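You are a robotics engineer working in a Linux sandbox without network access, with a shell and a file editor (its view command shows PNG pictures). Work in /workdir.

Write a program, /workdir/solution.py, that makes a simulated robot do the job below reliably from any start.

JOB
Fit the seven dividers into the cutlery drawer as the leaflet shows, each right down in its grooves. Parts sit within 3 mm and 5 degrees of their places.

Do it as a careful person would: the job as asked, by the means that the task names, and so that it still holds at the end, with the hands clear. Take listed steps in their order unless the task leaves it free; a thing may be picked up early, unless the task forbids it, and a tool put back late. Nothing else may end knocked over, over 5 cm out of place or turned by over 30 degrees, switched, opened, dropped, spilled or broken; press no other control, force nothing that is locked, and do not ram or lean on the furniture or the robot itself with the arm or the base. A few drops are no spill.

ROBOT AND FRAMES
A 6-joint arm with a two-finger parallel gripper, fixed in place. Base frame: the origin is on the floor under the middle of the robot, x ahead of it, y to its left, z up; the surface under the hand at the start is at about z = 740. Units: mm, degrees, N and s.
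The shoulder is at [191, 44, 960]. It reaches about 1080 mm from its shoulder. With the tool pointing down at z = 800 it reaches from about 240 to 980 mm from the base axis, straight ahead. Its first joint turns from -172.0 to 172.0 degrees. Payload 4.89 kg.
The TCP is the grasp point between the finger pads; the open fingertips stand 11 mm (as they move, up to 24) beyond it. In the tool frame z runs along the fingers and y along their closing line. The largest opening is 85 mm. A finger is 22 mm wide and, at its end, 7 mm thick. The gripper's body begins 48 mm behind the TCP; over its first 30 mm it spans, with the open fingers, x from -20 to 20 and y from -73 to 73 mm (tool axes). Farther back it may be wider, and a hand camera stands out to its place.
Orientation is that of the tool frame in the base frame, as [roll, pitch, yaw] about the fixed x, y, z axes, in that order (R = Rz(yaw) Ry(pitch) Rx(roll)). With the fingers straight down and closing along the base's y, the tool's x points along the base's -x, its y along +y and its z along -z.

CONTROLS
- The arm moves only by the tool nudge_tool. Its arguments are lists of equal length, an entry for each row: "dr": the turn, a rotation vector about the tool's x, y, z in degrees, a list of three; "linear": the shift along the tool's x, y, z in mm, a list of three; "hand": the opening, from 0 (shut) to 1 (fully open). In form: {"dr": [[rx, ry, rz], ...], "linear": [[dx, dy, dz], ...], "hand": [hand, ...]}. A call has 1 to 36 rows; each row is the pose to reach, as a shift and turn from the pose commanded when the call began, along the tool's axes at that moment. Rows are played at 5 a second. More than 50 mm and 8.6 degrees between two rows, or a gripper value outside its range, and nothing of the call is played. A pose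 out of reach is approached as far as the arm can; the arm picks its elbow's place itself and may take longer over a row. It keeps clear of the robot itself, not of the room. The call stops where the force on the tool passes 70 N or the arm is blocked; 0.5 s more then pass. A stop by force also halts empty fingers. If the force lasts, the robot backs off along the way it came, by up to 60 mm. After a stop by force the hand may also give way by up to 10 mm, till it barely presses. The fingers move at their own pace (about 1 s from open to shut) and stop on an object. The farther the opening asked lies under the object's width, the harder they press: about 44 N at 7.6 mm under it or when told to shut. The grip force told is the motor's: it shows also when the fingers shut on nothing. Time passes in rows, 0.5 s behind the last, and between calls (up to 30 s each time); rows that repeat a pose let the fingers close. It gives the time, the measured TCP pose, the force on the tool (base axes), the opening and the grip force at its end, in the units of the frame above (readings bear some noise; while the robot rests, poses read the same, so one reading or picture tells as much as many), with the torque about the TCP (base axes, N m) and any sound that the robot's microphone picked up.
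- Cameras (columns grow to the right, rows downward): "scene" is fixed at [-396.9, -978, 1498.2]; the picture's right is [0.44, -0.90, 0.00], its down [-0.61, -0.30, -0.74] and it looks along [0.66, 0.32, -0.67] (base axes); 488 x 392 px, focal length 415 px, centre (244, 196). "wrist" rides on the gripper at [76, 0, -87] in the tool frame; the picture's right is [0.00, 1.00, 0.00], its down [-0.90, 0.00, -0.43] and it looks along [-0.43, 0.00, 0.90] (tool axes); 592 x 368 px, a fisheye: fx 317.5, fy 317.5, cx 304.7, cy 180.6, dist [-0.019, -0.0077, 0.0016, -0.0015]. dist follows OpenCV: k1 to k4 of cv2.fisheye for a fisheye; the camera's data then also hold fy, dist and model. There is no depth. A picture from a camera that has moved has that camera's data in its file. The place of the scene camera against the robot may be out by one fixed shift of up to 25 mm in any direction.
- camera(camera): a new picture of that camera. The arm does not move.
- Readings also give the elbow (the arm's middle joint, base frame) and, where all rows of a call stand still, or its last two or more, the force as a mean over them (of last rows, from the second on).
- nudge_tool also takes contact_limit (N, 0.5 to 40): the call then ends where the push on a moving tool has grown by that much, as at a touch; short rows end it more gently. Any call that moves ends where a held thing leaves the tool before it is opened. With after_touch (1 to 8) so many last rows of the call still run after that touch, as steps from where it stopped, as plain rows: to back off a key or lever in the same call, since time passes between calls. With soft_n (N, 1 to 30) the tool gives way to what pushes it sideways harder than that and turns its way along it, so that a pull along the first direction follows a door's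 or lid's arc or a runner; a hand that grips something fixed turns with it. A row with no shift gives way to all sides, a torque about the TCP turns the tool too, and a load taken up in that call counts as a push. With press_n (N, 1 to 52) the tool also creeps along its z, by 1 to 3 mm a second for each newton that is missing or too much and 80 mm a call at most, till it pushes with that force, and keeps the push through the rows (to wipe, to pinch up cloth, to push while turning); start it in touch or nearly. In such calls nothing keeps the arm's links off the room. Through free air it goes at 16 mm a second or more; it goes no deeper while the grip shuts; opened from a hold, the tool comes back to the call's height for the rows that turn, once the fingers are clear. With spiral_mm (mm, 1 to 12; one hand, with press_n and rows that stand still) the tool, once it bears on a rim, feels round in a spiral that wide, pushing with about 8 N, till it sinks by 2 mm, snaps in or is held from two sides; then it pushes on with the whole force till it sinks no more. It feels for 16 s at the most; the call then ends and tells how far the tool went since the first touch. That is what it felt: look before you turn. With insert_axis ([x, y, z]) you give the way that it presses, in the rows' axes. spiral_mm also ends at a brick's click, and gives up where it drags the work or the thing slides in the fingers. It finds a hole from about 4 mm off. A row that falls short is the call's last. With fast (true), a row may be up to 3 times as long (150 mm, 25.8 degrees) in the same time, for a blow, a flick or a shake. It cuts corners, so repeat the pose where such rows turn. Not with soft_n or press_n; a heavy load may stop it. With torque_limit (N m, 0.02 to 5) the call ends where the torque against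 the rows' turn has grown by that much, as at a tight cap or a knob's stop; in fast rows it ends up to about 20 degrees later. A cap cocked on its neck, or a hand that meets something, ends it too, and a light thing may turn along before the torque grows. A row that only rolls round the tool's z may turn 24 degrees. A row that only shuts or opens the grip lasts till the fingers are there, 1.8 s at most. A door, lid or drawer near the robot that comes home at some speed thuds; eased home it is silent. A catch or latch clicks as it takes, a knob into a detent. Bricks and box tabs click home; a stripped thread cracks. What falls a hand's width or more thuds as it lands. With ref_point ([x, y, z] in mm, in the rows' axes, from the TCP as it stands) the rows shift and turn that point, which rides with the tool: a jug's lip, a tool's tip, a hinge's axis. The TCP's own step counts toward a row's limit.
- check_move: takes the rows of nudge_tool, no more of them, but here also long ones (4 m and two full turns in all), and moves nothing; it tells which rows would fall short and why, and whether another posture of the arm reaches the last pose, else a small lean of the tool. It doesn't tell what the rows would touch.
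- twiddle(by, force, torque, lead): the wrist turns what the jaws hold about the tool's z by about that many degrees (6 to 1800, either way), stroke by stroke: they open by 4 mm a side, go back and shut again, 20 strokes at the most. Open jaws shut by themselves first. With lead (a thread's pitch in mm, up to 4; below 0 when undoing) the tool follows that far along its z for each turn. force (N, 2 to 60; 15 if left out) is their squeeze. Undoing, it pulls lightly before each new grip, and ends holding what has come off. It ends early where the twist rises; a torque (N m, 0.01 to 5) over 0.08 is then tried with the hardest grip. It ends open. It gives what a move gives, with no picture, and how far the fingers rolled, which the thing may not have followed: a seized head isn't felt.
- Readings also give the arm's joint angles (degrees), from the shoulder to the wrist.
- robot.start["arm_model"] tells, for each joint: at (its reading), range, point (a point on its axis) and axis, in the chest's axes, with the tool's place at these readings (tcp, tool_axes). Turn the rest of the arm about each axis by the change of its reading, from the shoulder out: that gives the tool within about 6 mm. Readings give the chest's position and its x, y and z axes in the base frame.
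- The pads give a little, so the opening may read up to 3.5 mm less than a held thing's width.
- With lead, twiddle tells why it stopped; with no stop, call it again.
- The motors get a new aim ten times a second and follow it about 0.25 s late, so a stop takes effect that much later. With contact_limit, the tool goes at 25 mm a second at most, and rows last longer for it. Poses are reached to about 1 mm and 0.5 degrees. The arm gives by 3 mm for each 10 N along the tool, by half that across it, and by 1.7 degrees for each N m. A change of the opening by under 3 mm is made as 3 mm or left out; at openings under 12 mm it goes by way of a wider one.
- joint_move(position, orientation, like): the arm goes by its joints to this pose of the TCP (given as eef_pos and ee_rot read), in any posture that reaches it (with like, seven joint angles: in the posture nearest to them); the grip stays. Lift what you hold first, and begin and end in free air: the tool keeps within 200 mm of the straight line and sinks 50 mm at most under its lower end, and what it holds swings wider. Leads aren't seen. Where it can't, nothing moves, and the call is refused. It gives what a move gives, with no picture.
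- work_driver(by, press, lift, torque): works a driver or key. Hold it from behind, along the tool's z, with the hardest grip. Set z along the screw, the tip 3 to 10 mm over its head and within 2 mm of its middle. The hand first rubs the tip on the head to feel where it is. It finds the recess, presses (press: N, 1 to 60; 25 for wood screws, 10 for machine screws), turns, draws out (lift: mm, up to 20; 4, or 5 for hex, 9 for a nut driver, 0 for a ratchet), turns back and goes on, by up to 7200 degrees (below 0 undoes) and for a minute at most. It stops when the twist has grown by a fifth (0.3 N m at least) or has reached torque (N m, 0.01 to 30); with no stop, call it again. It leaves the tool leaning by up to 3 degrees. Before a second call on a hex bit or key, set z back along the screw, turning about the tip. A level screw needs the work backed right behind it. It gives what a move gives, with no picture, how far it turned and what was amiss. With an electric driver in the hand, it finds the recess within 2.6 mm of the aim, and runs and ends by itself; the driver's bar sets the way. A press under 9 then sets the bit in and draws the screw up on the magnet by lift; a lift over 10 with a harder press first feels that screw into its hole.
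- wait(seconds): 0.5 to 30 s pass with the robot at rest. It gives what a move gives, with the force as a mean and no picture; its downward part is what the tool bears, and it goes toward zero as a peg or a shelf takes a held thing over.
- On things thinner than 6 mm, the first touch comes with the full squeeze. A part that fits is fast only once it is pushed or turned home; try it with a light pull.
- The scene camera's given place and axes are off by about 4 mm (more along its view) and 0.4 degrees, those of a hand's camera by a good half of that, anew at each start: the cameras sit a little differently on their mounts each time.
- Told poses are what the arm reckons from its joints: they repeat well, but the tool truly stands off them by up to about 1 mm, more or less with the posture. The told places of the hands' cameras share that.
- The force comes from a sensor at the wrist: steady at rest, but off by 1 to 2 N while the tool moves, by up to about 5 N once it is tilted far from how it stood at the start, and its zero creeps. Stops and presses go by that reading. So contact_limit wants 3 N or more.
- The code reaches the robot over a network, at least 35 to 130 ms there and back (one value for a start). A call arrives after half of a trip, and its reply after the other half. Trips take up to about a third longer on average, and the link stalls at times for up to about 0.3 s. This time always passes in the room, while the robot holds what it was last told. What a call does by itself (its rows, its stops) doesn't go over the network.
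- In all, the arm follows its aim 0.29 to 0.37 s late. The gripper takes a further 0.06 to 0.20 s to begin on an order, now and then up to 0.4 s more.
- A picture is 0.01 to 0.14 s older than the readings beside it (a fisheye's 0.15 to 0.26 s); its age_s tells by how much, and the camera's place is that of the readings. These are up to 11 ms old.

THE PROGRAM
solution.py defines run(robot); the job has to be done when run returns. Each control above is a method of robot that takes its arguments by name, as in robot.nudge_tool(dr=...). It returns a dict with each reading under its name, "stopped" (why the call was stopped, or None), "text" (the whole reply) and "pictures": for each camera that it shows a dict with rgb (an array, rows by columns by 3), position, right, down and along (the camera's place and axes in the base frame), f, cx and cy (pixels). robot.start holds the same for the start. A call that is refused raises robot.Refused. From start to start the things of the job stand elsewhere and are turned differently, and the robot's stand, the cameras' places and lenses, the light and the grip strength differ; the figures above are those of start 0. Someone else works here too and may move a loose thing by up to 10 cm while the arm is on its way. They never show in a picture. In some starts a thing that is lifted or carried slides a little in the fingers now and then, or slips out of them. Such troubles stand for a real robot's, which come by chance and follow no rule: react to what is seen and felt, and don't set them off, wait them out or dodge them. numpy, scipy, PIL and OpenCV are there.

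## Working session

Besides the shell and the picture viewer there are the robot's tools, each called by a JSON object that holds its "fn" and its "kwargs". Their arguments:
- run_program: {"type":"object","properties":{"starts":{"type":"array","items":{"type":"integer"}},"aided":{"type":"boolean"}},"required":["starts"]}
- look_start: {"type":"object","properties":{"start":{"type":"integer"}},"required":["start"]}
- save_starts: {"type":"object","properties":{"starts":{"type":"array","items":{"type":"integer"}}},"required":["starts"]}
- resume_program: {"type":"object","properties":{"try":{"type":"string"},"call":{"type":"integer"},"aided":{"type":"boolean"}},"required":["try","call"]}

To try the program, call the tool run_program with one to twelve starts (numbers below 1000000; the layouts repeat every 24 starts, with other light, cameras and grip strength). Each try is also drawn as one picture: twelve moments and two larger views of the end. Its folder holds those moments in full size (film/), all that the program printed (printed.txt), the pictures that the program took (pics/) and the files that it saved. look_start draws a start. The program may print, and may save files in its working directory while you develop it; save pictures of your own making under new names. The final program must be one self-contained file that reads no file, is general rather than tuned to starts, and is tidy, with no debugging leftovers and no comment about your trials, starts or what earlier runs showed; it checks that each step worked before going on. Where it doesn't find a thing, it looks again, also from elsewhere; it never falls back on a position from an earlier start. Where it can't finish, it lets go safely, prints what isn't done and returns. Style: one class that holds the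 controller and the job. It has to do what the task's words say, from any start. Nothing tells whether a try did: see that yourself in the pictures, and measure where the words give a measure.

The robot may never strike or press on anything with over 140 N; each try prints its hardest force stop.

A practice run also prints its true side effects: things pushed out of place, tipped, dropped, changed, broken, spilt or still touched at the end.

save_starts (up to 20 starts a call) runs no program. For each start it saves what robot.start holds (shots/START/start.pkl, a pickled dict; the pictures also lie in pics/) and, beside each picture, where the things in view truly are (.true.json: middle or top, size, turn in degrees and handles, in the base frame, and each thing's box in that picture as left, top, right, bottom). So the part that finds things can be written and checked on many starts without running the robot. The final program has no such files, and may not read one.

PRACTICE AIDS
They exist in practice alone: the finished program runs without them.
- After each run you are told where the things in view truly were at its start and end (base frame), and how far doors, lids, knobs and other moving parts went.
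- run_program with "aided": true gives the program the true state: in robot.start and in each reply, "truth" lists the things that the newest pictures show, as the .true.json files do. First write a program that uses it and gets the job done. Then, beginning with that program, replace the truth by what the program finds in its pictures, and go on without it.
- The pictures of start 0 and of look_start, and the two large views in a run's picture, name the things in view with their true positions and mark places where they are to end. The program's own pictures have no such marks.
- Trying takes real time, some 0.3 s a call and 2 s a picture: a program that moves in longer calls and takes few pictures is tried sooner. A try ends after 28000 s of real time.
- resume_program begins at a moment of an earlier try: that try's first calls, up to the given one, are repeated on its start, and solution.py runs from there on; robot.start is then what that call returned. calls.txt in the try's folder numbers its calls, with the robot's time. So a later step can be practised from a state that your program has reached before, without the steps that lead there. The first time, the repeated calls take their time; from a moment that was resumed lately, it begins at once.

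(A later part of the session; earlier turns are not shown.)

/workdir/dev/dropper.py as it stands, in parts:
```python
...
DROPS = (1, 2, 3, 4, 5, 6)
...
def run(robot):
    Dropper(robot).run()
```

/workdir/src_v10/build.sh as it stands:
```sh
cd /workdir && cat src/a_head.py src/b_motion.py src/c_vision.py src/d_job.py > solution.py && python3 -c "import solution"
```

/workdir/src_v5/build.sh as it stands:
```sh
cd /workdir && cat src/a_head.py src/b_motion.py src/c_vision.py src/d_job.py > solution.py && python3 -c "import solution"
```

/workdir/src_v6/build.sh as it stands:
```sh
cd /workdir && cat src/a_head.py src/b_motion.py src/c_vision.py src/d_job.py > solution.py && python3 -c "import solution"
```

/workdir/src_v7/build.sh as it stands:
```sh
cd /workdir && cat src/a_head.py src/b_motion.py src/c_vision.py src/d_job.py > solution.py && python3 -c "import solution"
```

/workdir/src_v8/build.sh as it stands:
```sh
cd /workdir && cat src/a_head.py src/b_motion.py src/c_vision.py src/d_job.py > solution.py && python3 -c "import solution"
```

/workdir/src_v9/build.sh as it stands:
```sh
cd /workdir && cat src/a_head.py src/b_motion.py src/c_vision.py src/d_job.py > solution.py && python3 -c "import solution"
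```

View /workdir/runs/047_start180/film.png

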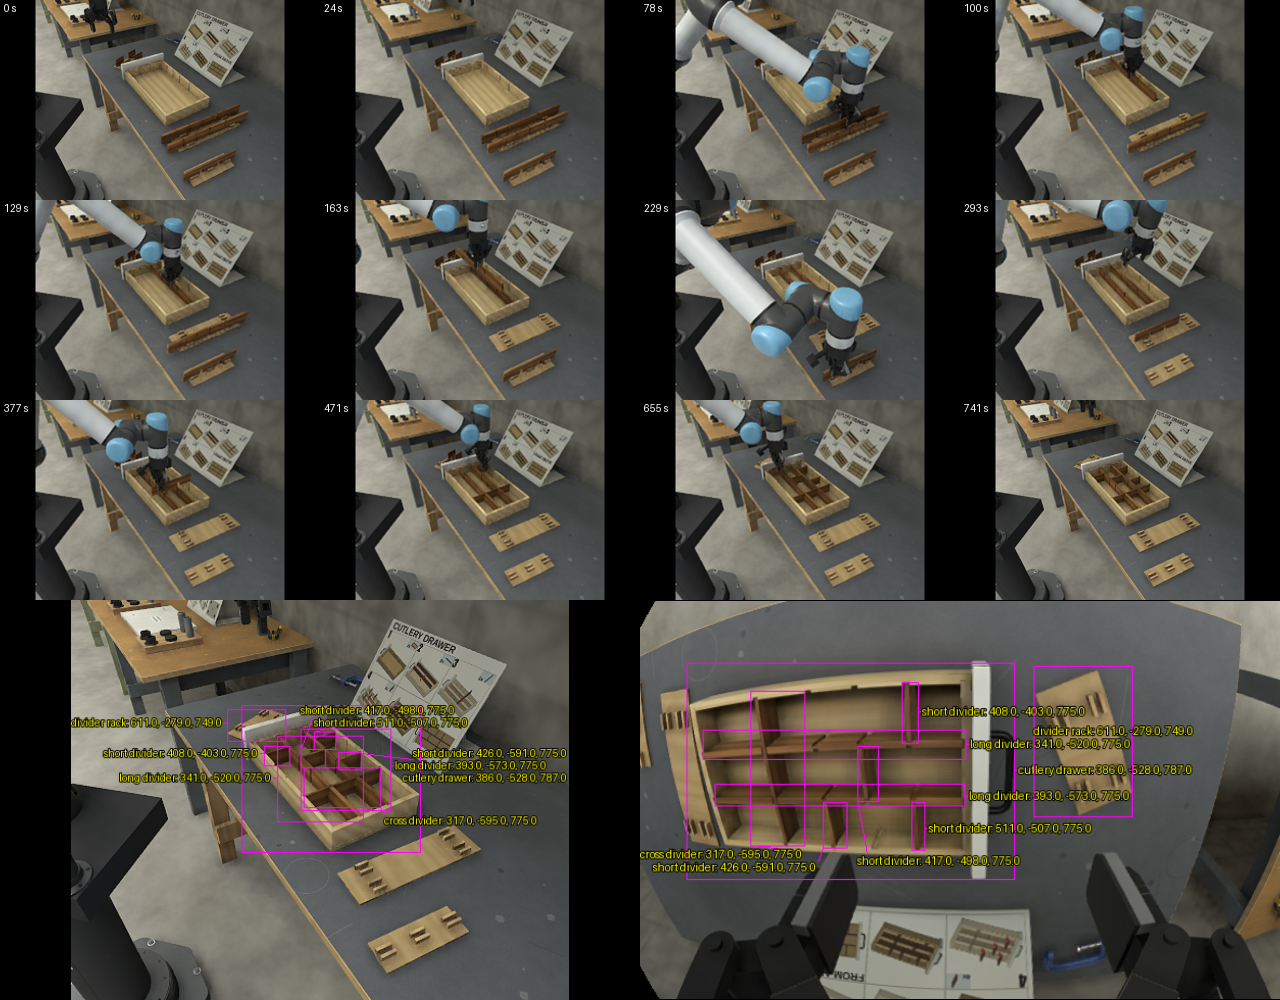

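```bash
cd /workdir
cat dev/dropper.py dev/mover.py; cat dev/rec4.py; cat src/c_vision.py
```

```text
class Dropper(DrawerFitter):  # DEV
    """drops each divider once, at a random moment of the carry"""
    def insert(self, place):
        n = len(self.seated)
        if n in getattr(self, "dropped", ()) or n not in DROPS:
            return super().insert(place)
        self.dropped = getattr(self, "dropped", ()) + (n,)
        rng = np.random.default_rng(int(abs(self.drawer[0, 3]) * 1000) + n + 5)
        rows = []
        real = self.play
        self.play = lambda poses, **o: rows.extend(poses) or True
        self.carry(self.tool_for(place))
        del self.play
        k = rng.integers(3, max(4, min(12, len(rows) - 3)))
        LOG("DROP at", k, "of", len(rows))
        self.play(rows[:k - 2]) if k > 2 else None
        rest = rows[k - 2:k + 2]
        r = np.round([untwist(inv(self.aim) @ pose) for pose in rest], 1)
        self.reading = self.robot.nudge_tool(dr=r[:, 3:].tolist(), linear=r[:, :3].tolist(), hand=[0, 0.16, 0.16, 0.16][-len(r):])
        self.aim = self.tool()
        self.grip(0.16)
        return False

    def look(self):
        self.take_bearings()
        reply = self.robot.camera(camera="wrist")
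        DUMP(self, reply)
        self.truth = reply.get("truth")
        return self.view_from(reply["pictures"]["wrist"], self.reading["width"])

    def locate(self, kind, point):
        pose = super().locate(kind, point)
        things = [t for t in (self.truth or []) if t["name"].startswith(kind)]
        if things:
            t = min(things, key=lambda t: norm(np.array(t["centre"]) - point))
            LOG("  truth", t["centre"], t["yaw"], t["tilt"], t["foot_top_z"], "in drawer frame", np.round(apply(inv(self.drawer), t["centre"])))
        return pose


DROPS = (1, 2, 3, 4, 5, 6)
ATTEMPTS = 4


def run(robot):
    Dropper(robot).run()


class Mover(DrawerFitter):  # DEV
    """shifts the beliefs, as if someone had moved the drawer or a rack"""
    def jolt(self, what):
        n = len(self.seated)
        done = self.__dict__.setdefault("jolts", [])
        rng = np.random.default_rng(int(abs(self.robot.start["eef_pos"][0]) * 10) + n)
        if (what, n) in done or (what, n) not in PLAN:
            return
        done.append((what, n))
        a, r = rng.uniform(0, 6.28), rng.choice([12, 30, 60, 95])
        def moved(c):
            return twist(np.array([r * np.cos(a), r * np.sin(a), 0, 0, 0, rng.uniform(-1, 1) * r / 8]), c)
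        LOG("JOLT", what, r, round(np.degrees(a)))
        if what == "rack":
            kind = STEPS[n][0]
            m = moved(np.mean([p[:3, 3] for k, p in self.loose if k == kind], 0))
            self.loose = [(k, m @ p if k == kind else p) for k, p in self.loose]
        else:
            self.drawer = moved(self.drawer[:3, 3]) @ self.drawer

    def fit_divider(self, kind, place):
        self.jolt("rack")
        return super().fit_divider(kind, place)

    def insert(self, place):
        self.jolt("drawer")
        return super().insert(place)

    def settle(self, kind, place):
        self.jolt("late")
        return super().settle(kind, place)


PLAN = [("rack", 0), ("drawer", 1), ("rack", 2), ("late", 2), ("rack", 3), ("drawer", 4), ("rack", 5), ("late", 5)]


def run(robot):
    Mover(robot).run()
import sys,glob,re
for f in sorted(glob.glob('/workdir/runs/%s_start*/log.txt'%sys.argv[1])):
    o=f.split('/')[-2][4:]+':'
    for l in open(f):
        w=l.split(); V=re.findall(r'\[([^\]]*)\]',l)
        if l.startswith('====='): o+='\n  '+w[1]
        elif l.startswith('DROP'): o+=' drop%s/%s'%(w[2],w[4])
        elif l.startswith('RECOVER'): o+=' R(%s)'%','.join(x.rstrip('.') for x in V[-1].split())
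        elif l.startswith('  located'): a=re.findall(r'\[([^\[\]]*)\]',l.split('coarse')[0])[-1].split(); o+=' @%.0f/%.0f'%(float(a[0]),float(a[1]))
        elif l.startswith('  pinch depth'): o+=' d%.0f'%float(w[2])
        elif l.startswith('  pinched'): o+='G%.0f'%float(w[1])
        elif l.startswith('  set down'): o+=' set' if w[2]=='True' else ' setfail'
        elif l.startswith('  slide to'): o+='>(%s)'%','.join(V[0].split()[:3])
        elif l.startswith('  slide ['): o+=' slide(%s)'%','.join(x.rstrip('.') for x in V[0].split()[:2])
        elif l.startswith('  seated'): o+=' IN'
        elif l.startswith('TAKE'): o+=' takefail'
        elif l.startswith('INSERT'): o+=' insfail'
        elif l.startswith('PRESS'): o+=' press'
        elif 'left the tool' in l: o+=' left'
        elif l.startswith('STOP None'): o+=' reach'
    print(o)
    # Seeing

    def look(self):
        self.take_bearings()
        reply = self.robot.camera(camera="wrist")
        DUMP(self, reply)  # DEV
        return self.view_from(reply["pictures"]["wrist"], self.reading["width"])

    def view_from(self, picture, width):
        told = camera_pose(picture)
        image = picture["rgb"].astype(np.float32)
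        logs = np.log(cv2.GaussianBlur(image, (0, 0), 0.7) + 3)
        image *= 200 / np.percentile(image, 90)
        image = 28 * np.sqrt(image + 30)
        return SimpleNamespace(lens=picture, told=told, tool=told @ inv(self.told_mount), fingers=gripper_boxes(width),
                               image=image, votes=edge_votes(image), tint=logs[..., :2] - logs[..., 1:])

    def look_at(self, point, distance, spin, pitch):
        """A view of a point, with the camera turned by spin from the robot's side of the hand."""
        turned = frame(roll=180, yaw=heading(point - ARM_BASE) + 180 + spin) @ frame(pitch=pitch)
        ahead = apply(turned @ self.told_mount, [0, -0.2 * distance, distance])
        self.travel(within_reach(frame(*point - ahead) @ turned))
        return self.look()

    def colour(self, view, kind):
        """How much each pixel looks like that kind of thing, and whether it is clear of the fingers."""
        red, yellow = np.moveaxis(view.tint, 2, 0)
        colour = (yellow - self.cast[1] - 0.1) / 0.1 if kind == "drawer" else (red - self.wood - 0.08) / 0.07
        clear = np.ones(red.shape, np.float32)
        for box in view.fingers:
            outline = project(view.lens, apply(inv(self.told_mount @ self.mount_error), list(product(*box))))
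            cv2.fillConvexPoly(clear, cv2.convexHull(outline.astype(np.int32)), 0)
        return np.clip(colour, 0, 1).astype(np.float32), clear

    def plan(self, views, kind, middle, cell, heights):
        """A map from above of where, within reach, the views agree on a kind's colour at all these heights."""
        steps = np.arange(-660.0, 661, cell)
        ground = np.dstack(np.broadcast_arrays(middle[0] + steps, middle[1] + steps[:, None], TABLE))
        total = weights = 0
        for view in views:
            camera = view.told @ self.mount_error
            colour, clear = self.colour(view, kind)
            pixels = [project(view.lens, apply(inv(camera), ground + [0, 0, z])) for z in heights]
            sight = camera[:3, 3] - ground
            steep = (sight[..., 2] / norm(sight, axis=2)) ** (6 if kind == "drawer" else 2)
            weight = steep * np.min([sample(clear, p) for p in pixels], 0)
            total = total + weight * np.mean([sample(colour, p) for p in pixels], 0)
            weights = weights + weight
        near = abs(norm((ground - ARM_BASE)[..., :2], axis=2) - 710) < 420
        return SimpleNamespace(fill=(near * total / (weights + 1e-3)).astype(np.float32), ground=ground, cell=cell)

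    def edges(self, view, shape, pose, others):
        """A shape's visible edge points, with their pixels, their normals there and how far each moves with it."""
        camera = view.told @ self.mount_error
        relative = inv(camera) @ pose
        points = apply(relative, shape.points)
        pixels = project(view.lens, points)
        run = project(view.lens, points + 0.1 * shape.runs @ relative[:3, :3].T) - pixels
        rows, columns = view.image.shape[:2]
        seen = (pixels > 4).all(1) & (pixels < [columns - 5, rows - 5]).all(1)
        seen &= norm(run, axis=1) * norm(points, axis=1) > 0.025 * view.lens["f"]
        for boxes, where in [(shape.boxes, pose), (view.fingers, view.tool)] + [(s.boxes, p) for s, p in others]:
            seen[seen] = ~hidden(apply(inv(where) @ pose, shape.skin[seen]), apply(inv(where), camera[:3, 3]), boxes)
        points, pixels, run = points[seen], pixels[seen], run[seen]
        normals = run[:, ::-1] * [-1, 1] / norm(run, axis=1)[:, None]
        slope = np.stack([((project(view.lens, points + 0.01 * axis) - pixels) * normals).sum(1) / 0.01
                          for axis in np.eye(3)], 1)
        own = slope @ relative[:3, :3]
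        return SimpleNamespace(view=view, relative=relative, points=shape.points[seen], pixels=pixels, normals=normals,
                               own=own, mount=-np.c_[slope, np.radians(np.cross(points, slope))],
                               flank=abs(own[:, 1]) > abs(own[:, 0]))

    def search(self, views, shape, pose, others, pivot=(0, 0, 0), flanks=0.5, doubt=0.0, **steps):
        """The pose that most edges vote for, on a grid of steps along the named axes of this one.

        Flanks have the given part of the say, and ends and grooves the rest. Each axis that moves costs doubt.
        """
        grid = np.array(list(product(*(np.atleast_1d(steps.get(axis, 0)) for axis in AXES))), float)
        turns = Rotation.from_rotvec(grid[:, 3:], degrees=True).as_matrix()
        shifts = grid[:, :3] + pivot - turns @ pivot
        sightings = [self.edges(view, shape, pose, others) for view in views]
        totals = np.bincount(np.concatenate([seen.flank for seen in sightings]), minlength=2)
        scores = -doubt * np.tanh(abs(grid) / 2).sum(1)
        for seen in sightings:
            weights = (np.array([1 - flanks, flanks]) / (totals + 1))[seen.flank.astype(int)]
            every = np.maximum(1, totals // 250)[seen.flank.astype(int)]
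            use = (np.arange(len(weights)) % every == 0) & (weights > 0)
            band = np.round(np.arctan2(*seen.normals[use].T[::-1]) * 8 / np.pi) % 8 * len(seen.view.image)
            for part in np.array_split(np.arange(len(grid)), len(grid) // 1000 + 1) if use.any() else ():
                points = seen.points[use] @ turns[part].transpose(0, 2, 1) + shifts[part, None]
                pixels = project(seen.view.lens, apply(seen.relative, points).astype(np.float32))
                pixels[..., 1] = np.clip(pixels[..., 1], 0, len(seen.view.image) - 1) + band
                scores[part] += sample(seen.view.votes, pixels) @ (weights * every)[use]
        return pose @ twist(grid[np.argmax(scores)], pivot)

    def fit(self, views, shape, pose, others, spread, pivot=(0, 0, 0), mount=FIXED, reaches=(3, 2, 1.5, 1.5)):
        """Draws a shape's edges onto the pictures'. Returns the pose and the shares found of flanks and of ends."""
        spread = np.r_[spread, mount]
        moved = np.zeros(12)
        for reach in reaches:
            rows = [np.column_stack([*nearest_edges(seen.view.image, seen.pixels, seen.normals, reach), seen.flank,
                                     seen.own, np.radians(np.cross(seen.points - pivot, seen.own)), seen.mount])
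                    for seen in (self.edges(view, shape, pose, others) for view in views) if len(seen.points)]
            if not rows:
                return pose, np.zeros(2)
            rows = np.vstack(rows)
            offset, strength, flank, moves = rows[:, 0], rows[:, 1], rows[:, 2] > 0, rows[:, 3:]
            if shape.thickness < 20 and len(views) == 1:
                moves[np.ix_(flank, [0, 2, 4])] = 0
            step = np.zeros(12)
            for _ in range(5):
                miss = offset - moves @ step
                weight = np.clip((strength - 4) / 30, 0, 1) / (1 + (3 * miss / reach) ** 2) ** 2
                step = np.linalg.solve(moves.T @ (moves * weight[:, None]) + np.diag(spread ** -2.0),
                                       moves.T @ (weight * offset) - moved / spread ** 2)
            moved += step
            pose = pose @ twist(step[:6], pivot)
            self.mount_error = self.mount_error @ twist(step[6:])
        found = (abs(miss) < 0.9) & (strength > 8)
        return pose, np.array([found[group].sum() / (group.sum() + 1) for group in (flank, ~flank)])

    def measure(self, views, kind, pose, others, shift, swing, ways=(0,)):
        """Fits a thing that stands within shift and swing of a pose, trying each of the ways round."""
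        shape, fits = SHAPES[kind], []
        for way in ways:
            start = pose @ frame(yaw=way)
            along, across, turn = span(1.4 * shift, 25), span(shift, 21), span(swing, 13)
            if kind == "drawer" or len(views) > 1:
                start = self.search(views, shape, start, others, x=along, y=across, yaw=turn)
            else:
                start = self.search(views, shape, start, others, flanks=1, y=span(shift, 41), yaw=turn)
                start = self.search(views, shape, start, others, flanks=0, x=span(2 * shift, 81))
            found, shares = self.fit(views, shape, start, others, STANDING)
            fits.append((found, shares.mean()))
        LOG("  measure", kind, np.round([f[1] for f in fits], 2))  # DEV
        return max(fits, key=lambda fit: fit[1])

    def candidates(self, views, plan, kind, count, taken):
        """Up to count things of a kind that stand on a plan, apart from those already taken."""
        shape, fill, found = SHAPES[kind], plan.fill.copy(), []
        for other, pose in taken:
            offsets = abs(apply(inv(pose), plan.ground)[..., :2])
            fill[(offsets < [other.length / 2 + 20, other.thickness / 2 + 20]).all(2)] = 0
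        for column, row, turn, score in best_bars(fill, plan.cell, shape.length, shape.thickness, 16, count):
            if score > 0.25 + 17 / shape.length:
                guess = frame(*plan.ground[row, column] + [0, 0, 0 if kind == "drawer" else RACK], yaw=turn)
                pose, share = self.measure(views, kind, guess, taken, 10, 1 + 600 / shape.length, WAYS[kind])
                LOG("  candidate", kind, round(score, 2), np.round(pose[:2, 3]), round(heading(pose[:, 0])))  # DEV
                if kind == "drawer" or share > 0.55:
                    found.append(pose)
        return found

    def stray(self, views, kind, middle, radius, cell):
        """The middle, in any attitude, of a divider whose colour no known one explains, and how well it matches."""
        half = radius + SHAPES[kind].length / 2
        corner = apply(inv(self.drawer), middle) * [1, 1, 0] - [half, half, cell]
        size = np.array([2 * half, 2 * half, PANEL + HEIGHT + 4 * cell]) // cell
        points = (np.moveaxis(np.indices(size.astype(int)), 0, 3) * cell + corner).astype(np.float32)
        total = weights = 0
        for view in views:
            relative = inv(view.told @ self.mount_error) @ self.drawer
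            colour, clear = self.colour(view, "divider")
            for shape, pose in self.standing():
                outline = project(view.lens, apply(relative @ inv(self.drawer) @ pose, shape.skin))
                cv2.fillConvexPoly(clear, cv2.convexHull(outline.astype(np.int32)), 0)
            pixels = project(view.lens, apply(relative, points)).reshape(len(points), -1, 2)
            weight = sample(cv2.erode(clear, np.ones((5, 5))), pixels).reshape(points.shape[:3])
            near = (abs(points) < [350, 250, PANEL]).all(3) & (weight > 0)
            weight[near] *= ~hidden(points[near], inv(relative)[:3, 3], np.vstack([CARCASS, HANDLE.boxes]))
            total = total + weight * sample(colour, pixels).reshape(weight.shape)
            weights = weights + weight
        # Deep shadows in the drawer are reddish too, so there the views have to agree more.
        power = np.where((abs(points) < [202, 117, RIM + cell]).all(3), 5, 2)
        pose, score = best_plate((total / (weights + 0.4)) ** power, cell, SHAPES[kind], radius)
        return self.drawer @ frame(*corner) @ pose, score
```

```bash
cd /workdir && sh src/build.sh && cat dev/mover.py >> solution.py && python3 -c "import solution"
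```

```text
(no output)
```

{"fn": "run_program", "kwargs": {"starts": [2,9,19], "aided": true}}

```text
start 2: the program ran to its end; ended at 1619 s after 777 calls; force stops 0; side effects: none; picture: runs/048_start2/film.png
truly, at the start (base frame, mm): cutlery drawer middle [344.0, -536.0, 787.0], turned -143.0 degrees; long divider middle [142.0, -743.0, 769.0], turned -43.0 degrees; long divider middle [109.0, -779.0, 769.0], turned -43.0 degrees; cross divider middle [-27.0, -785.0, 769.0], turned -130.0 degrees; short divider middle [537.0, -191.0, 769.0], turned -140.0 degrees; short divider middle [608.0, -275.0, 769.0], turned -140.0 degrees; short divider middle [496.0, -226.0, 769.0], turned -140.0 degrees; short divider middle [567.0, -310.0, 769.0], turned -140.0 degrees
truly, at the end (base frame, mm): cutlery drawer middle [344.0, -536.0, 787.0], turned -143.0 degrees; long divider middle [345.0, -580.0, 775.0], turned -143.0 degrees; long divider middle [301.0, -522.0, 775.0], turned -143.0 degrees; cross divider middle [267.0, -592.0, 775.0], turned -143.0 degrees; short divider middle [375.0, -605.0, 775.0], turned -143.0 degrees; short divider middle [383.0, -414.0, 775.0], turned -143.0 degrees; short divider middle [471.0, -532.0, 775.0], turned -143.0 degrees; short divider middle [379.0, -509.0, 775.0], turned -143.0 degrees; divider rack middle [552.0, -250.0, 749.0], turned -140.0 degrees

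start 9: the program ran to its end; ended at 1589 s after 770 calls; force stops 0; side effects: none; picture: runs/048_start9/film.png
truly, at the start (base frame, mm): cutlery drawer middle [283.0, -670.0, 787.0], turned -125.0 degrees; long divider middle [65.0, -870.0, 769.0], turned -51.0 degrees; long divider middle [28.0, -901.0, 769.0], turned -51.0 degrees; cross divider middle [-105.0, -917.0, 769.0], turned -141.0 degrees; short divider middle [500.0, -389.0, 769.0], turned -140.0 degrees; short divider middle [571.0, -472.0, 769.0], turned -140.0 degrees; short divider middle [459.0, -424.0, 769.0], turned -140.0 degrees; short divider middle [530.0, -507.0, 769.0], turned -140.0 degrees; divider rack middle [515.0, -448.0, 749.0], turned -140.0 degrees
truly, at the end (base frame, mm): cutlery drawer middle [283.0, -670.0, 787.0], turned -125.0 degrees; long divider middle [298.0, -713.0, 775.0], turned -125.0 degrees; long divider middle [238.0, -670.0, 775.0], turned -125.0 degrees; cross divider middle [228.0, -749.0, 775.0], turned -125.0 degrees; short divider middle [333.0, -726.0, 775.0], turned -125.0 degrees; short divider middle [283.0, -543.0, 775.0], turned -126.0 degrees; short divider middle [403.0, -628.0, 775.0], turned -125.0 degrees; short divider middle [309.0, -634.0, 775.0], turned -126.0 degrees; divider rack middle [512.0, -450.0, 749.0], turned -139.0 degrees

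start 19: the program ran to its end; ended at 1564 s after 745 calls; force stops 0; side effects: none; picture: runs/048_start19/film.png
truly, at the start (base frame, mm): cutlery drawer middle [620.0, -347.0, 787.0], turned -92.0 degrees; long divider middle [574.0, -630.0, 769.0], turned 4.0 degrees; long divider middle [577.0, -677.0, 769.0], turned 4.0 degrees; cross divider middle [564.0, -761.0, 769.0], turned -84.0 degrees; short divider middle [548.0, 56.0, 769.0], turned -79.0 degrees; short divider middle [656.0, 77.0, 769.0], turned -79.0 degrees; short divider middle [559.0, 3.0, 769.0], turned -79.0 degrees; short divider middle [667.0, 24.0, 769.0], turned -79.0 degrees; divider rack middle [607.0, 40.0, 749.0], turned -79.0 degrees
truly, at the end (base frame, mm): cutlery drawer middle [620.0, -347.0, 787.0], turned -92.0 degrees; long divider middle [656.0, -374.0, 775.0], turned -92.0 degrees; long divider middle [583.0, -372.0, 775.0], turned -92.0 degrees; cross divider middle [617.0, -443.0, 775.0], turned -92.0 degrees; short divider middle [697.0, -246.0, 775.0], turned -92.0 degrees; short divider middle [621.0, -303.0, 775.0], turned -92.0 degrees; short divider middle [693.0, -366.0, 775.0], turned -92.0 degrees; short divider middle [549.0, -241.0, 775.0], turned -92.0 degrees; divider rack middle [607.0, 39.0, 749.0], turned -79.0 degrees
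```

```bash
cd /workdir && sh src/build.sh && python3 - <<'E'
r=open('dev/dropper.py').read()
r=r.replace("DROPS = (1, 2, 3, 4, 5, 6)\nATTEMPTS = 4\n","ATTEMPTS = 5\n").replace("def run(robot):\n","def run(robot):\n    global DROPS\n    k = int(abs(robot.start['eef_pos'][0]) * 10 + abs(robot.start['eef_pos'][1]) * 10)\n    DROPS = (k % 3, 3 + k // 3 % 4)\n")
open('dev/dropper2.py','w').write(r)
E
cat dev/dropper2.py >> solution.py && python3 -c "import solution"
```

```text
(no output)
```

{"fn": "run_program", "kwargs": {"starts": [1,4,7,11,14,20], "aided": true}}

```text
start 1: the program ran to its end; ended at 1651 s after 756 calls; force stops 0; side effects: none; picture: runs/049_start1/film.png
truly, at the start (base frame, mm): cutlery drawer middle [254.0, -661.0, 787.0], turned -131.0 degrees; long divider middle [72.0, -890.0, 769.0], turned -45.0 degrees; long divider middle [38.0, -924.0, 769.0], turned -45.0 degrees; cross divider middle [-58.0, -984.0, 769.0], turned -167.0 degrees; short divider middle [542.0, -385.0, 769.0], turned -153.0 degrees; short divider middle [593.0, -483.0, 769.0], turned -153.0 degrees; short divider middle [494.0, -410.0, 769.0], turned -153.0 degrees; short divider middle [545.0, -508.0, 769.0], turned -153.0 degrees; divider rack middle [544.0, -447.0, 749.0], turned -153.0 degrees
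truly, at the end (base frame, mm): cutlery drawer middle [254.0, -661.0, 787.0], turned -131.0 degrees; long divider middle [265.0, -705.0, 775.0], turned -131.0 degrees; long divider middle [209.0, -657.0, 775.0], turned -131.0 degrees; cross divider middle [190.0, -733.0, 775.0], turned -131.0 degrees; short divider middle [299.0, -721.0, 775.0], turned -132.0 degrees; short divider middle [267.0, -535.0, 775.0], turned -132.0 degrees; short divider middle [378.0, -632.0, 775.0], turned -132.0 degrees; short divider middle [283.0, -628.0, 775.0], turned -131.0 degrees; divider rack middle [544.0, -448.0, 749.0], turned -153.0 degrees

start 4: the program ran to its end; ended at 1646 s after 754 calls; force stops 0; side effects: none; picture: runs/049_start4/film.png
truly, at the start (base frame, mm): cutlery drawer middle [247.0, -558.0, 787.0], turned 43.0 degrees; long divider middle [74.0, -823.0, 769.0], turned -48.0 degrees; long divider middle [38.0, -855.0, 769.0], turned -48.0 degrees; cross divider middle [-62.0, -869.0, 769.0], turned -134.0 degrees; short divider middle [435.0, -209.0, 769.0], turned -154.0 degrees; short divider middle [483.0, -308.0, 769.0], turned -154.0 degrees; short divider middle [387.0, -233.0, 769.0], turned -154.0 degrees; short divider middle [434.0, -332.0, 769.0], turned -154.0 degrees; divider rack middle [435.0, -270.0, 749.0], turned -154.0 degrees
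truly, at the end (base frame, mm): cutlery drawer middle [247.0, -558.0, 787.0], turned 43.0 degrees; long divider middle [291.0, -566.0, 775.0], turned 43.0 degrees; long divider middle [241.0, -513.0, 775.0], turned 43.0 degrees; cross divider middle [316.0, -491.0, 775.0], turned -137.0 degrees; short divider middle [208.0, -493.0, 775.0], turned -136.0 degrees; short divider middle [465.0, -442.0, 780.0], turned -141.0 degrees; short divider middle [121.0, -576.0, 775.0], turned -136.0 degrees; short divider middle [215.0, -588.0, 775.0], turned -136.0 degrees
Not done: divider 7, a short one, is not seen right down in its grooves.

start 7: the program ran to its end; ended at 1743 s after 781 calls; force stops 0; side effects: none; picture: runs/049_start7/film.png
truly, at the start (base frame, mm): cutlery drawer middle [282.0, -456.0, 787.0], turned -135.0 degrees; long divider middle [126.0, -727.0, 769.0], turned -46.0 degrees; long divider middle [91.0, -761.0, 769.0], turned -46.0 degrees; cross divider middle [-19.0, -838.0, 769.0], turned -165.0 degrees; short divider middle [564.0, -264.0, 769.0], turned -142.0 degrees; short divider middle [633.0, -350.0, 769.0], turned -142.0 degrees; short divider middle [522.0, -297.0, 769.0], turned -142.0 degrees; short divider middle [590.0, -384.0, 769.0], turned -142.0 degrees; divider rack middle [108.0, -744.0, 749.0], turned -136.0 degrees; divider rack middle [-19.0, -838.0, 749.0], turned -165.0 degrees
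truly, at the end (base frame, mm): cutlery drawer middle [282.0, -456.0, 787.0], turned -135.0 degrees; long divider middle [289.0, -500.0, 775.0], turned -135.0 degrees; long divider middle [237.0, -448.0, 775.0], turned -135.0 degrees; cross divider middle [213.0, -523.0, 775.0], turned -135.0 degrees; short divider middle [407.0, -434.0, 775.0], turned -135.0 degrees; short divider middle [442.0, -393.0, 787.0], turned -137.0 degrees; short divider middle [503.0, -332.0, 746.0], turned -142.0 degrees; short divider middle [323.0, -519.0, 775.0], turned -135.0 degrees; leaflet middle [605.0, -676.0, 873.0], turned -125.0 degrees; divider rack middle [578.0, -324.0, 749.0], turned -142.0 degrees
Not done: divider 6, a short one, is not seen right down in its grooves.
Not done: divider 7, a short one, is not seen right down in its grooves.

start 11: the program ran to its end; ended at 3133 s after 1301 calls; force stops 0; side effects: none; picture: runs/049_start11/film.png
truly, at the start (base frame, mm): cutlery drawer middle [298.0, -647.0, 787.0], turned -133.0 degrees; long divider middle [108.0, -852.0, 769.0], turned -44.0 degrees; long divider middle [74.0, -886.0, 769.0], turned -44.0 degrees; cross divider middle [-10.0, -915.0, 769.0], turned -132.0 degrees; short divider middle [536.0, -304.0, 769.0], turned -151.0 degrees; short divider middle [589.0, -400.0, 769.0], turned -151.0 degrees; short divider middle [489.0, -330.0, 769.0], turned -151.0 degrees; short divider middle [542.0, -426.0, 769.0], turned -151.0 degrees; divider rack middle [539.0, -365.0, 749.0], turned -151.0 degrees
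truly, at the end (base frame, mm): cutlery drawer middle [298.0, -647.0, 787.0], turned -133.0 degrees; long divider middle [307.0, -692.0, 775.0], turned -133.0 degrees; long divider middle [254.0, -641.0, 775.0], turned -133.0 degrees; cross divider middle [233.0, -717.0, 775.0], turned 47.0 degrees; short divider middle [534.0, -334.0, 769.0], turned -150.0 degrees; short divider middle [328.0, -616.0, 775.0], turned -133.0 degrees; short divider middle [423.0, -622.0, 775.0], turned -133.0 degrees; short divider middle [341.0, -709.0, 775.0], turned -133.0 degrees; divider rack middle [540.0, -364.0, 749.0], turned -151.0 degrees
Not done: divider 7, a short one, is not seen right down in its grooves.

start 14: the program ran to its end; ended at 935 s after 401 calls; force stops 0; side effects: none; picture: runs/049_start14/film.png
truly, at the start (base frame, mm): cutlery drawer middle [238.0, -582.0, 787.0], turned -141.0 degrees; long divider middle [90.0, -834.0, 769.0], turned -48.0 degrees; long divider middle [54.0, -866.0, 769.0], turned -48.0 degrees; cross divider middle [-108.0, -864.0, 769.0], turned -168.0 degrees; short divider middle [535.0, -325.0, 769.0], turned -158.0 degrees; short divider middle [576.0, -427.0, 769.0], turned -158.0 degrees; short divider middle [485.0, -345.0, 769.0], turned -158.0 degrees; short divider middle [526.0, -447.0, 769.0], turned -158.0 degrees; divider rack middle [530.0, -386.0, 749.0], turned -158.0 degrees
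truly, at the end (base frame, mm): cutlery drawer middle [238.0, -582.0, 787.0], turned -141.0 degrees; long divider middle [240.0, -627.0, 775.0], turned -141.0 degrees; long divider middle [43.0, -722.0, 763.0], turned -50.0 degrees; cross divider middle [-108.0, -864.0, 769.0], turned -168.0 degrees; short divider middle [535.0, -325.0, 769.0], turned -158.0 degrees; short divider middle [576.0, -427.0, 769.0], turned -158.0 degrees; short divider middle [485.0, -345.0, 769.0], turned -158.0 degrees; short divider middle [526.0, -447.0, 769.0], turned -158.0 degrees; leaflet middle [554.0, -807.0, 873.0], turned -148.0 degrees; divider rack middle [73.0, -849.0, 749.0], turned -138.0 degrees
Not done: divider 2, a long one, is not seen right down in its grooves.
Not done: divider 3, a cross one, is not seen right down in its grooves.
Not done: divider 4, a short one, is not seen right down in its grooves.
Not done: divider 5, a short one, is not seen right down in its grooves.
Not done: divider 6, a short one, is not seen right down in its grooves.
Not done: divider 7, a short one, is not seen right down in its grooves.

start 20: the program ran to its end; ended at 1198 s after 573 calls; force stops 0; side effects: none; picture: runs/049_start20/film.png
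truly, at the start (base frame, mm): cutlery drawer middle [346.0, -594.0, 787.0], turned -136.0 degrees; long divider middle [135.0, -807.0, 769.0], turned -42.0 degrees; long divider middle [103.0, -843.0, 769.0], turned -42.0 degrees; cross divider middle [-11.0, -875.0, 769.0], turned -158.0 degrees; short divider middle [513.0, -272.0, 769.0], turned -124.0 degrees; short divider middle [605.0, -333.0, 769.0], turned -124.0 degrees; short divider middle [483.0, -317.0, 769.0], turned -124.0 degrees; short divider middle [575.0, -378.0, 769.0], turned -124.0 degrees; divider rack middle [544.0, -325.0, 749.0], turned -124.0 degrees
truly, at the end (base frame, mm): cutlery drawer middle [347.0, -593.0, 787.0], turned -136.0 degrees; long divider middle [353.0, -638.0, 775.0], turned -136.0 degrees; long divider middle [302.0, -585.0, 775.0], turned -136.0 degrees; cross divider middle [278.0, -661.0, 775.0], turned -136.0 degrees; short divider middle [472.0, -575.0, 775.0], turned 44.0 degrees; short divider middle [378.0, -564.0, 775.0], turned -136.0 degrees; short divider middle [386.0, -658.0, 775.0], turned -136.0 degrees; short divider middle [371.0, -469.0, 775.0], turned -136.0 degrees; divider rack middle [544.0, -325.0, 749.0], turned -123.0 degrees
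```

```bash
cd /workdir; python3 dev/rec4.py 049 | cut -c1-420
```

```text
start1:
  long takefail IN
  long drop8/21 R(265,-20,21) @90/0 d14G46 set @90/-0 d14G46 set @1/-0 IN
  cross IN
  short left takefail R(-407,-3,11) @-90/20 d7G46 left setfail R(-401,-1,12) @85/-18 d6G46 set @-90/0 d14G46 set @0/0 drop4/13 R(-121,-71,40) @81/41 d-27 d3G46 set @-90/-0 d14G46 set @-0/0 IN
  short left takefail IN
  short IN
  short IN
  final
start11:
  long IN
  long IN
  cross drop3/19 R(355,-53,11) @-79/0 d-1 d-1 d-13 d-1 d-9 slide(-3,70)>(-0.1,2.1,-0.7) @-78/0 d-1 d-1 d-9 d-1 d-9 slide(-49,-2)>(49.2,-0.2,2.4) @-81/1 d-1 d-1 d-13 d-0 d-14 slide(-30,0)>(30.,-0.3,1.8) @82/-1 d-0 d-0 d-13 d0 d-13 slide(50,-1)>(-0.3,0.,0.1) @82/-1 d-0 d-0 d-13 d0 d-13 slide(50,-1)>(-3.2,0.3,0.) R(334,-49,5) @-83/1 d-1 d-0 d-13 d-0 d-13 slide(-50,0)>(49.8,0.2,1.9) @89/0 d0 d-0 d-12 d-0 d-12 slide(-50,0
  short IN
  short drop5/25 R(-406,43,23) @-0/-0 left takefail IN
  short R(-407,42,23) @-1/0 IN
  short R(-406,43,23) @0/1 R(-407,42,23) @0/2 R(-407,43,23) @0/-2 R(-407,42,23) @-0/1
  final
start14:
  long insfail IN
  long drop9/25 R(215,-11,23) @1/0 takefail takefail takefail R(214,-11,23) @1/0 takefail takefail takefail R(214,-12,23) @0/0 takefail takefail takefail R(214,-11,23) @1/0 takefail takefail takefail
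  final
start20:
  long IN
  long drop10/22 R(195,-6,69) @90/0 d15G46 set @90/-0 d14G46 set @0/-0 IN
  cross IN
  short drop8/19 R(-265,-27,0) @90/0 d6G69 set @-90/-0 d14G46 set @-0/-0 IN
  short IN
  short IN
  short IN
  final
start4:
  long drop7/24 R(-292,16,23) @-0/-0 IN
  long IN
  cross IN
  short R(298,141,29) @0/-0 drop3/25 R(300,140,30) @6/0 IN
  short IN
  short left takefail R(267,53,28) @-10/0 IN
  short left R(207,-73,22) @29/54 R(211,-68,34) @-29/-54 R(211,-69,33) @29/54 R(211,-72,30) @29/54
  final
start7:
  long IN
  long drop9/23 R(265,-16,21) @90/-0 d14G46 left setfail R(271,-11,13) @90/-0 d14G46 left setfail R(274,-9,13) @90/-0 d14G46 set @90/-0 d14G46 set @0/-0 IN
  cross IN
  short left R(-264,67,25) @0/0 IN
  short IN
  short drop10/20 R(-171,59,80) @-70/-90 R(-186,71,47) @-85/90 R(-171,62,80) @-5/-90 R(-260,68,22) @-0/0 takefail slide(-50,4)>(49.9,0.1,3.)
  final
```

```bash
cd /workdir && awk '/DROP at/{n++} n>=1' runs/049_start14/log.txt | grep -vE "^  (off|refined)|^     " | cut -c1-210 | awk '/^  pic/{printf "%s ", $2; next} {print}' | head -90
```

```text
DROP at 9 of 25
AGAIN
26 27 28 29 30 31 32   measure drawer [0.57 0.74]
  candidate drawer 0.55 [ 219. -597.] -141
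33 34 35 36 37 38 calibrated [-0.72 -0.01 -2.77  0.07  0.24 -0.52] [ 218.3 -596.8  740. ] [0.9  0.95 0.89 0.94 0.92 0.94]
  measure cross [0.8]
  candidate cross 0.66 [-107. -862.] 102
  measure short [0.87]
  candidate short 0.8 [ 576. -425.] 113
  measure short [0.92]
  candidate short 0.79 [ 485. -343.] 112
  measure short [0.8]
  candidate short 0.78 [ 526. -445.] 112
  measure short [0.91]
  candidate short 0.77 [ 535. -323.] 112
39 40   check [0.17 0.11] [-0.3  0.1  0.2 -0.3  0.1  1.3]
RECOVER long 0.4 [  44. -723.  763.] [215. -11.  23.]
41 42 43 44 45 46   measure drawer [0.86]
  drawer 0.86 [ 0.1  0.1 -0.4  0.   0.  -0. ]
  located long 0.41 [[0.93, 0.83], [0.82, 0.62], [0.92, 0.84], [0.81, 0.64]] [  43.5 -720.7  761.8] [  0.6   0.1 -49.7] coarse [  45. -721.  766.] [  0.   0. -50.]
  truth [43.0, -722.0, 763.0] -50.0 0 [740.0, 786.0] in drawer frame [215. -12.  23.]
47   measure long [0.71 0.57]
  measure long [0.73 0.59]
long STOP stopped in row 8: the force on the tool changed by as much as was asked; the commanded pose now lies on the row's line, as far along as the tool got h: 32.4 | grasp_force: 0.1 | joint angles: [-101.5, 42.3
TAKE FAILED False False 8
48   measure long [0.72 0.66]
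  measure long [0.72 0.65]
long STOP stopped in row 8: the force on the tool changed by as much as was asked; the commanded pose now lies on the row's line, as far along as the tool got th: 32.4 | grasp_force: 0.1 | joint angles: [-101.6, 42.
TAKE FAILED False False 9
49   measure long [0.64 0.64]
  measure long [0.64 0.64]
long STOP stopped in row 8: the force on the tool changed by as much as was asked; the commanded pose now lies on the row's line, as far along as the tool got h: 32.4 | grasp_force: 0.0 | joint angles: [-101.4, 42.4
TAKE FAILED False False 13
AGAIN
50 51 52 53 54 55 56   measure drawer [0.71 0.92]
  candidate drawer 0.58 [ 218. -597.] -141
57 58 59 60 61 62 calibrated [-0.89  0.28 -2.68  0.12  0.28 -0.51] [ 218.5 -596.7  740. ] [0.89 0.94 0.85 0.96 0.85 0.96]
  measure cross [0.73]
  candidate cross 0.7 [-107. -862.] 102
  measure short [0.78]
  candidate short 0.76 [ 577. -425.] 112
  measure short [0.79]
  candidate short 0.76 [ 527. -445.] 112
  measure short [0.88]
  candidate short 0.75 [ 485. -343.] 112
  measure short [0.87]
  candidate short 0.73 [ 535. -323.] 112
63 64   check [0.24 0.11] [ 0.1 -0.3 -0.5  0.1 -0.   0.2]
RECOVER long 0.42 [  44. -722.  763.] [214. -11.  23.]
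65 66 67 68 69 70   measure drawer [0.88]
  drawer 0.88 [ 0.  -0.2 -0.1  0.   0.   0. ]
  located long 0.42 [[0.93, 0.83], [0.82, 0.63], [0.92, 0.84], [0.81, 0.64]] [  43.6 -720.6  762. ] [  0.7   0.  -49.7] coarse [  44. -720.  761.] [  6.  -0. -50.]
  truth [43.0, -722.0, 763.0] -50.0 0 [740.0, 786.0] in drawer frame [215. -12.  23.]
71   measure long [0.82 0.58]
  measure long [0.8  0.57]
long STOP stopped in row 8: the force on the tool changed by as much as was asked; the commanded pose now lies on the row's line, as far along as the tool got th: 32.4 | grasp_force: 0.1 | joint angles: [-101.5, 42.
TAKE FAILED False False 9
72   measure long [0.74 0.59]
  measure long [0.75 0.6 ]
long STOP stopped in row 8: the force on the tool changed by as much as was asked; the commanded pose now lies on the row's line, as far along as the tool got h: 32.4 | grasp_force: 0.0 | joint angles: [-101.5, 42.4
TAKE FAILED False False 8
73   measure long [0.84 0.67]
  measure long [0.84 0.69]
long STOP stopped in row 7: the force on the tool changed by as much as was asked; the commanded pose now lies on the row's line, as far along as the tool got h: 32.9 | grasp_force: 0.8 | joint angles: [-101.5, 42.4
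TAKE FAILED False False 9
AGAIN
74 75 76 77 78 79 80   measure drawer [0.73 0.93]
  candidate drawer 0.6 [ 218. -597.] -141
81 82 83 84 85 86 calibrated [-0.27 -0.1  -2.68  0.06  0.15 -0.36] [ 218.4 -596.8  740. ] [0.92 0.92 0.9  0.95 0.93 0.94]
  measure cross [0.8]
  candidate cross 0.68 [-107. -863.] 102
  measure short [0.82]
  candidate short 0.81 [ 577. -425.] 112
  measure short [0.87]
  candidate short 0.77 [ 485. -343.] 112
  measure short [0.57]
  candidate short 0.77 [ -56. -598.] 132
  measure short [0.88]
  candidate short 0.75 [ 535. -323.] 112
87 88   check [0.23 0.09] [-0.4 -0.2 -2.2 -0.4  0.1  0.5]
RECOVER long 0.43 [  44. -722.  763.] [214. -12.  23.]
89 90 91 92 93 94   measure drawer [0.9]
  drawer 0.9 [-0.1 -0.2 -0.2  0.   0.  -0.1]
  located long 0.41 [[0.92, 0.86], [0.82, 0.69], [0.91, 0.84], [0.81, 0.6]] [  43.6 -720.6  762.2] [  0.5   0.  -49.7] coarse [  46. -721.  760.] [  8.   1. -50.]
  truth [43.0, -722.0, 763.0] -50.0 0 [740.0, 786.0] in drawer frame [215. -12.  23.]
95   measure long [0.75 0.66]
  measure long [0.75 0.66]
long STOP stopped in row 8: the force on the tool changed by as much as was asked; the commanded pose now lies on the row's line, as far along as the tool got h: 32.9 | grasp_force: 0.1 | joint angles: [-101.5, 42.5
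TAKE FAILED False False 9
96   measure long [0.85 0.67]
```

```bash
cd /workdir && awk '/===== short/{n++} n>=4' runs/049_start11/log.txt | grep -vE "^  (off|refined)|^     " | cut -c1-210 | awk '/^  pic/{printf "%s ", $2; next} {print}' | head -64
```

```text
===== short [-130.   -73.6] 2611.7
AGAIN
251 252 253 254 255 256 257   measure drawer [0.37 0.36]
  candidate drawer 0.39 [ 251. -682.] 47
258 259 260 261 262 263 calibrated [-0.92  1.27  1.19 -0.07  0.2   0.06] [ 272.5 -676.3  740. ] [0.57 0.59 0.53 0.52 0.48 0.56]
RECOVER short 0.61 [ 590. -401.  763.] [-406.   43.   23.]
264 265 266 267 268 269   measure drawer [0.86]
  drawer 0.86 [ 0.4  0.1 -0.   0.  -0.   0. ]
  located short 0.26 [[0.44, 0.26], [0.44, 0.26], [0.44, 0.26], [0.44, 0.26]] [ 558.7 -375.2  769.1] [  0.3   0.7 -57.6] coarse [ 550. -363.  766.] [  1.  -2. 119.]
  truth [534.0, -334.0, 769.0] -150.0 0 [746.0, 792.0] in drawer frame [-417.  -44.   29.]
AGAIN
270 271 272 273 274 275 276   measure drawer [0.49 0.52]
  candidate drawer 0.4 [ 259. -691.] -133
277 278 279 280 281 282 calibrated [-0.54  1.77  1.26  0.01  0.15  0.06] [ 272.7 -676.3  740. ] [0.6  0.61 0.54 0.55 0.54 0.56]
RECOVER short 0.61 [ 590. -400.  763.] [-407.   42.   23.]
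283 284 285 286 287 288   measure drawer [0.82]
  drawer 0.82 [ 0.2 -0.1  0.1 -0.  -0.  -0. ]
  located short 0.27 [[0.53, 0.19], [0.53, 0.2], [0.53, 0.19], [0.53, 0.2]] [ 548.7 -359.5  769.5] [  0.    1.6 121.3] coarse [ 550. -362.  766.] [ -2.   3. -55.]
  truth [534.0, -334.0, 769.0] -150.0 0 [746.0, 792.0] in drawer frame [-417.  -44.   29.]
AGAIN
289 290 291 292 293 294 295   measure drawer [0.48 0.54]
  candidate drawer 0.4 [ 263. -686.] -133
296 297 298 299 300 301 calibrated [-0.02  1.12  1.15 -0.11  0.03  0.14] [ 272.6 -676.3  740. ] [0.58 0.6  0.54 0.56 0.54 0.56]
RECOVER short 0.61 [ 591. -400.  763.] [-407.   43.   23.]
302 303 304 305 306 307   measure drawer [0.84]
  drawer 0.84 [-0.4 -0.1 -0.   0.  -0.   0. ]
  located short 0.26 [[0.54, 0.17], [0.55, 0.17], [0.54, 0.17], [0.54, 0.16]] [ 548.9 -359.6  769.5] [  0.   -1.7 -59. ] coarse [ 550. -362.  767.] [  1.  -0. 120.]
  truth [534.0, -334.0, 769.0] -150.0 0 [746.0, 792.0] in drawer frame [-416.  -44.   29.]
AGAIN
308 309 310 311 312 313 314   measure drawer [0.5  0.51]
  candidate drawer 0.4 [ 244. -707.] -133
315 316 317 318 319 320 calibrated [-0.59  1.38  1.4  -0.04  0.11  0.25] [ 239.7 -711.4  740. ] [0.66 0.56 0.57 0.49 0.62 0.45]
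RECOVER short 0.61 [ 590. -400.  763.] [-407.   42.   23.]
321 322 323 324 325 326   measure drawer [0.86]
  drawer 0.86 [ 0.1  0.   0.   0.  -0.   0. ]
  located short 0.26 [[0.6, 0.14], [0.6, 0.14], [0.6, 0.14], [0.6, 0.14]] [ 544.8 -352.9  768.7] [-1.000e-01  7.000e-01  1.209e+02] coarse [ 550. -362.  766.] [ -0.   2. -61.]
  truth [534.0, -334.0, 769.0] -150.0 0 [746.0, 792.0] in drawer frame [-417.  -44.   29.]
327   measure short [0.6]
  measure short [0.47]
short AGAIN
328 329 330 331 332 333 334   measure drawer [0.5 0.5]
  candidate drawer 0.4 [ 262. -688.] 47
335 336 337 338 339 340 calibrated [-0.12  1.6   1.17 -0.02  0.07  0.1 ] [ 272.6 -676.4  740. ] [0.59 0.6  0.54 0.53 0.51 0.55]
===== final check 3084.1
341 342   check [0.92 0.77] [-0.1  0.3  1.2 -0.1  0.2  0.1]
343 344   check [0.91 0.78] [-0.   0.3  0.  -0.  -0.2  0.4]
345 346   check [0.93 0.  ] [-0.4 -0.1  0.6 -0.4  0.1  1.1]
347 348   check [0.9  0.53] [0.1 0.4 0.5 0.1 0.3 0.7]
349 350   check [0.89 0.71] [0.2 0.1 0.9 0.2 0.1 0.7]
351 352   check [0.94 0.84] [ 0.6 -0.1  0.9  0.6 -0.2  1.1]
```

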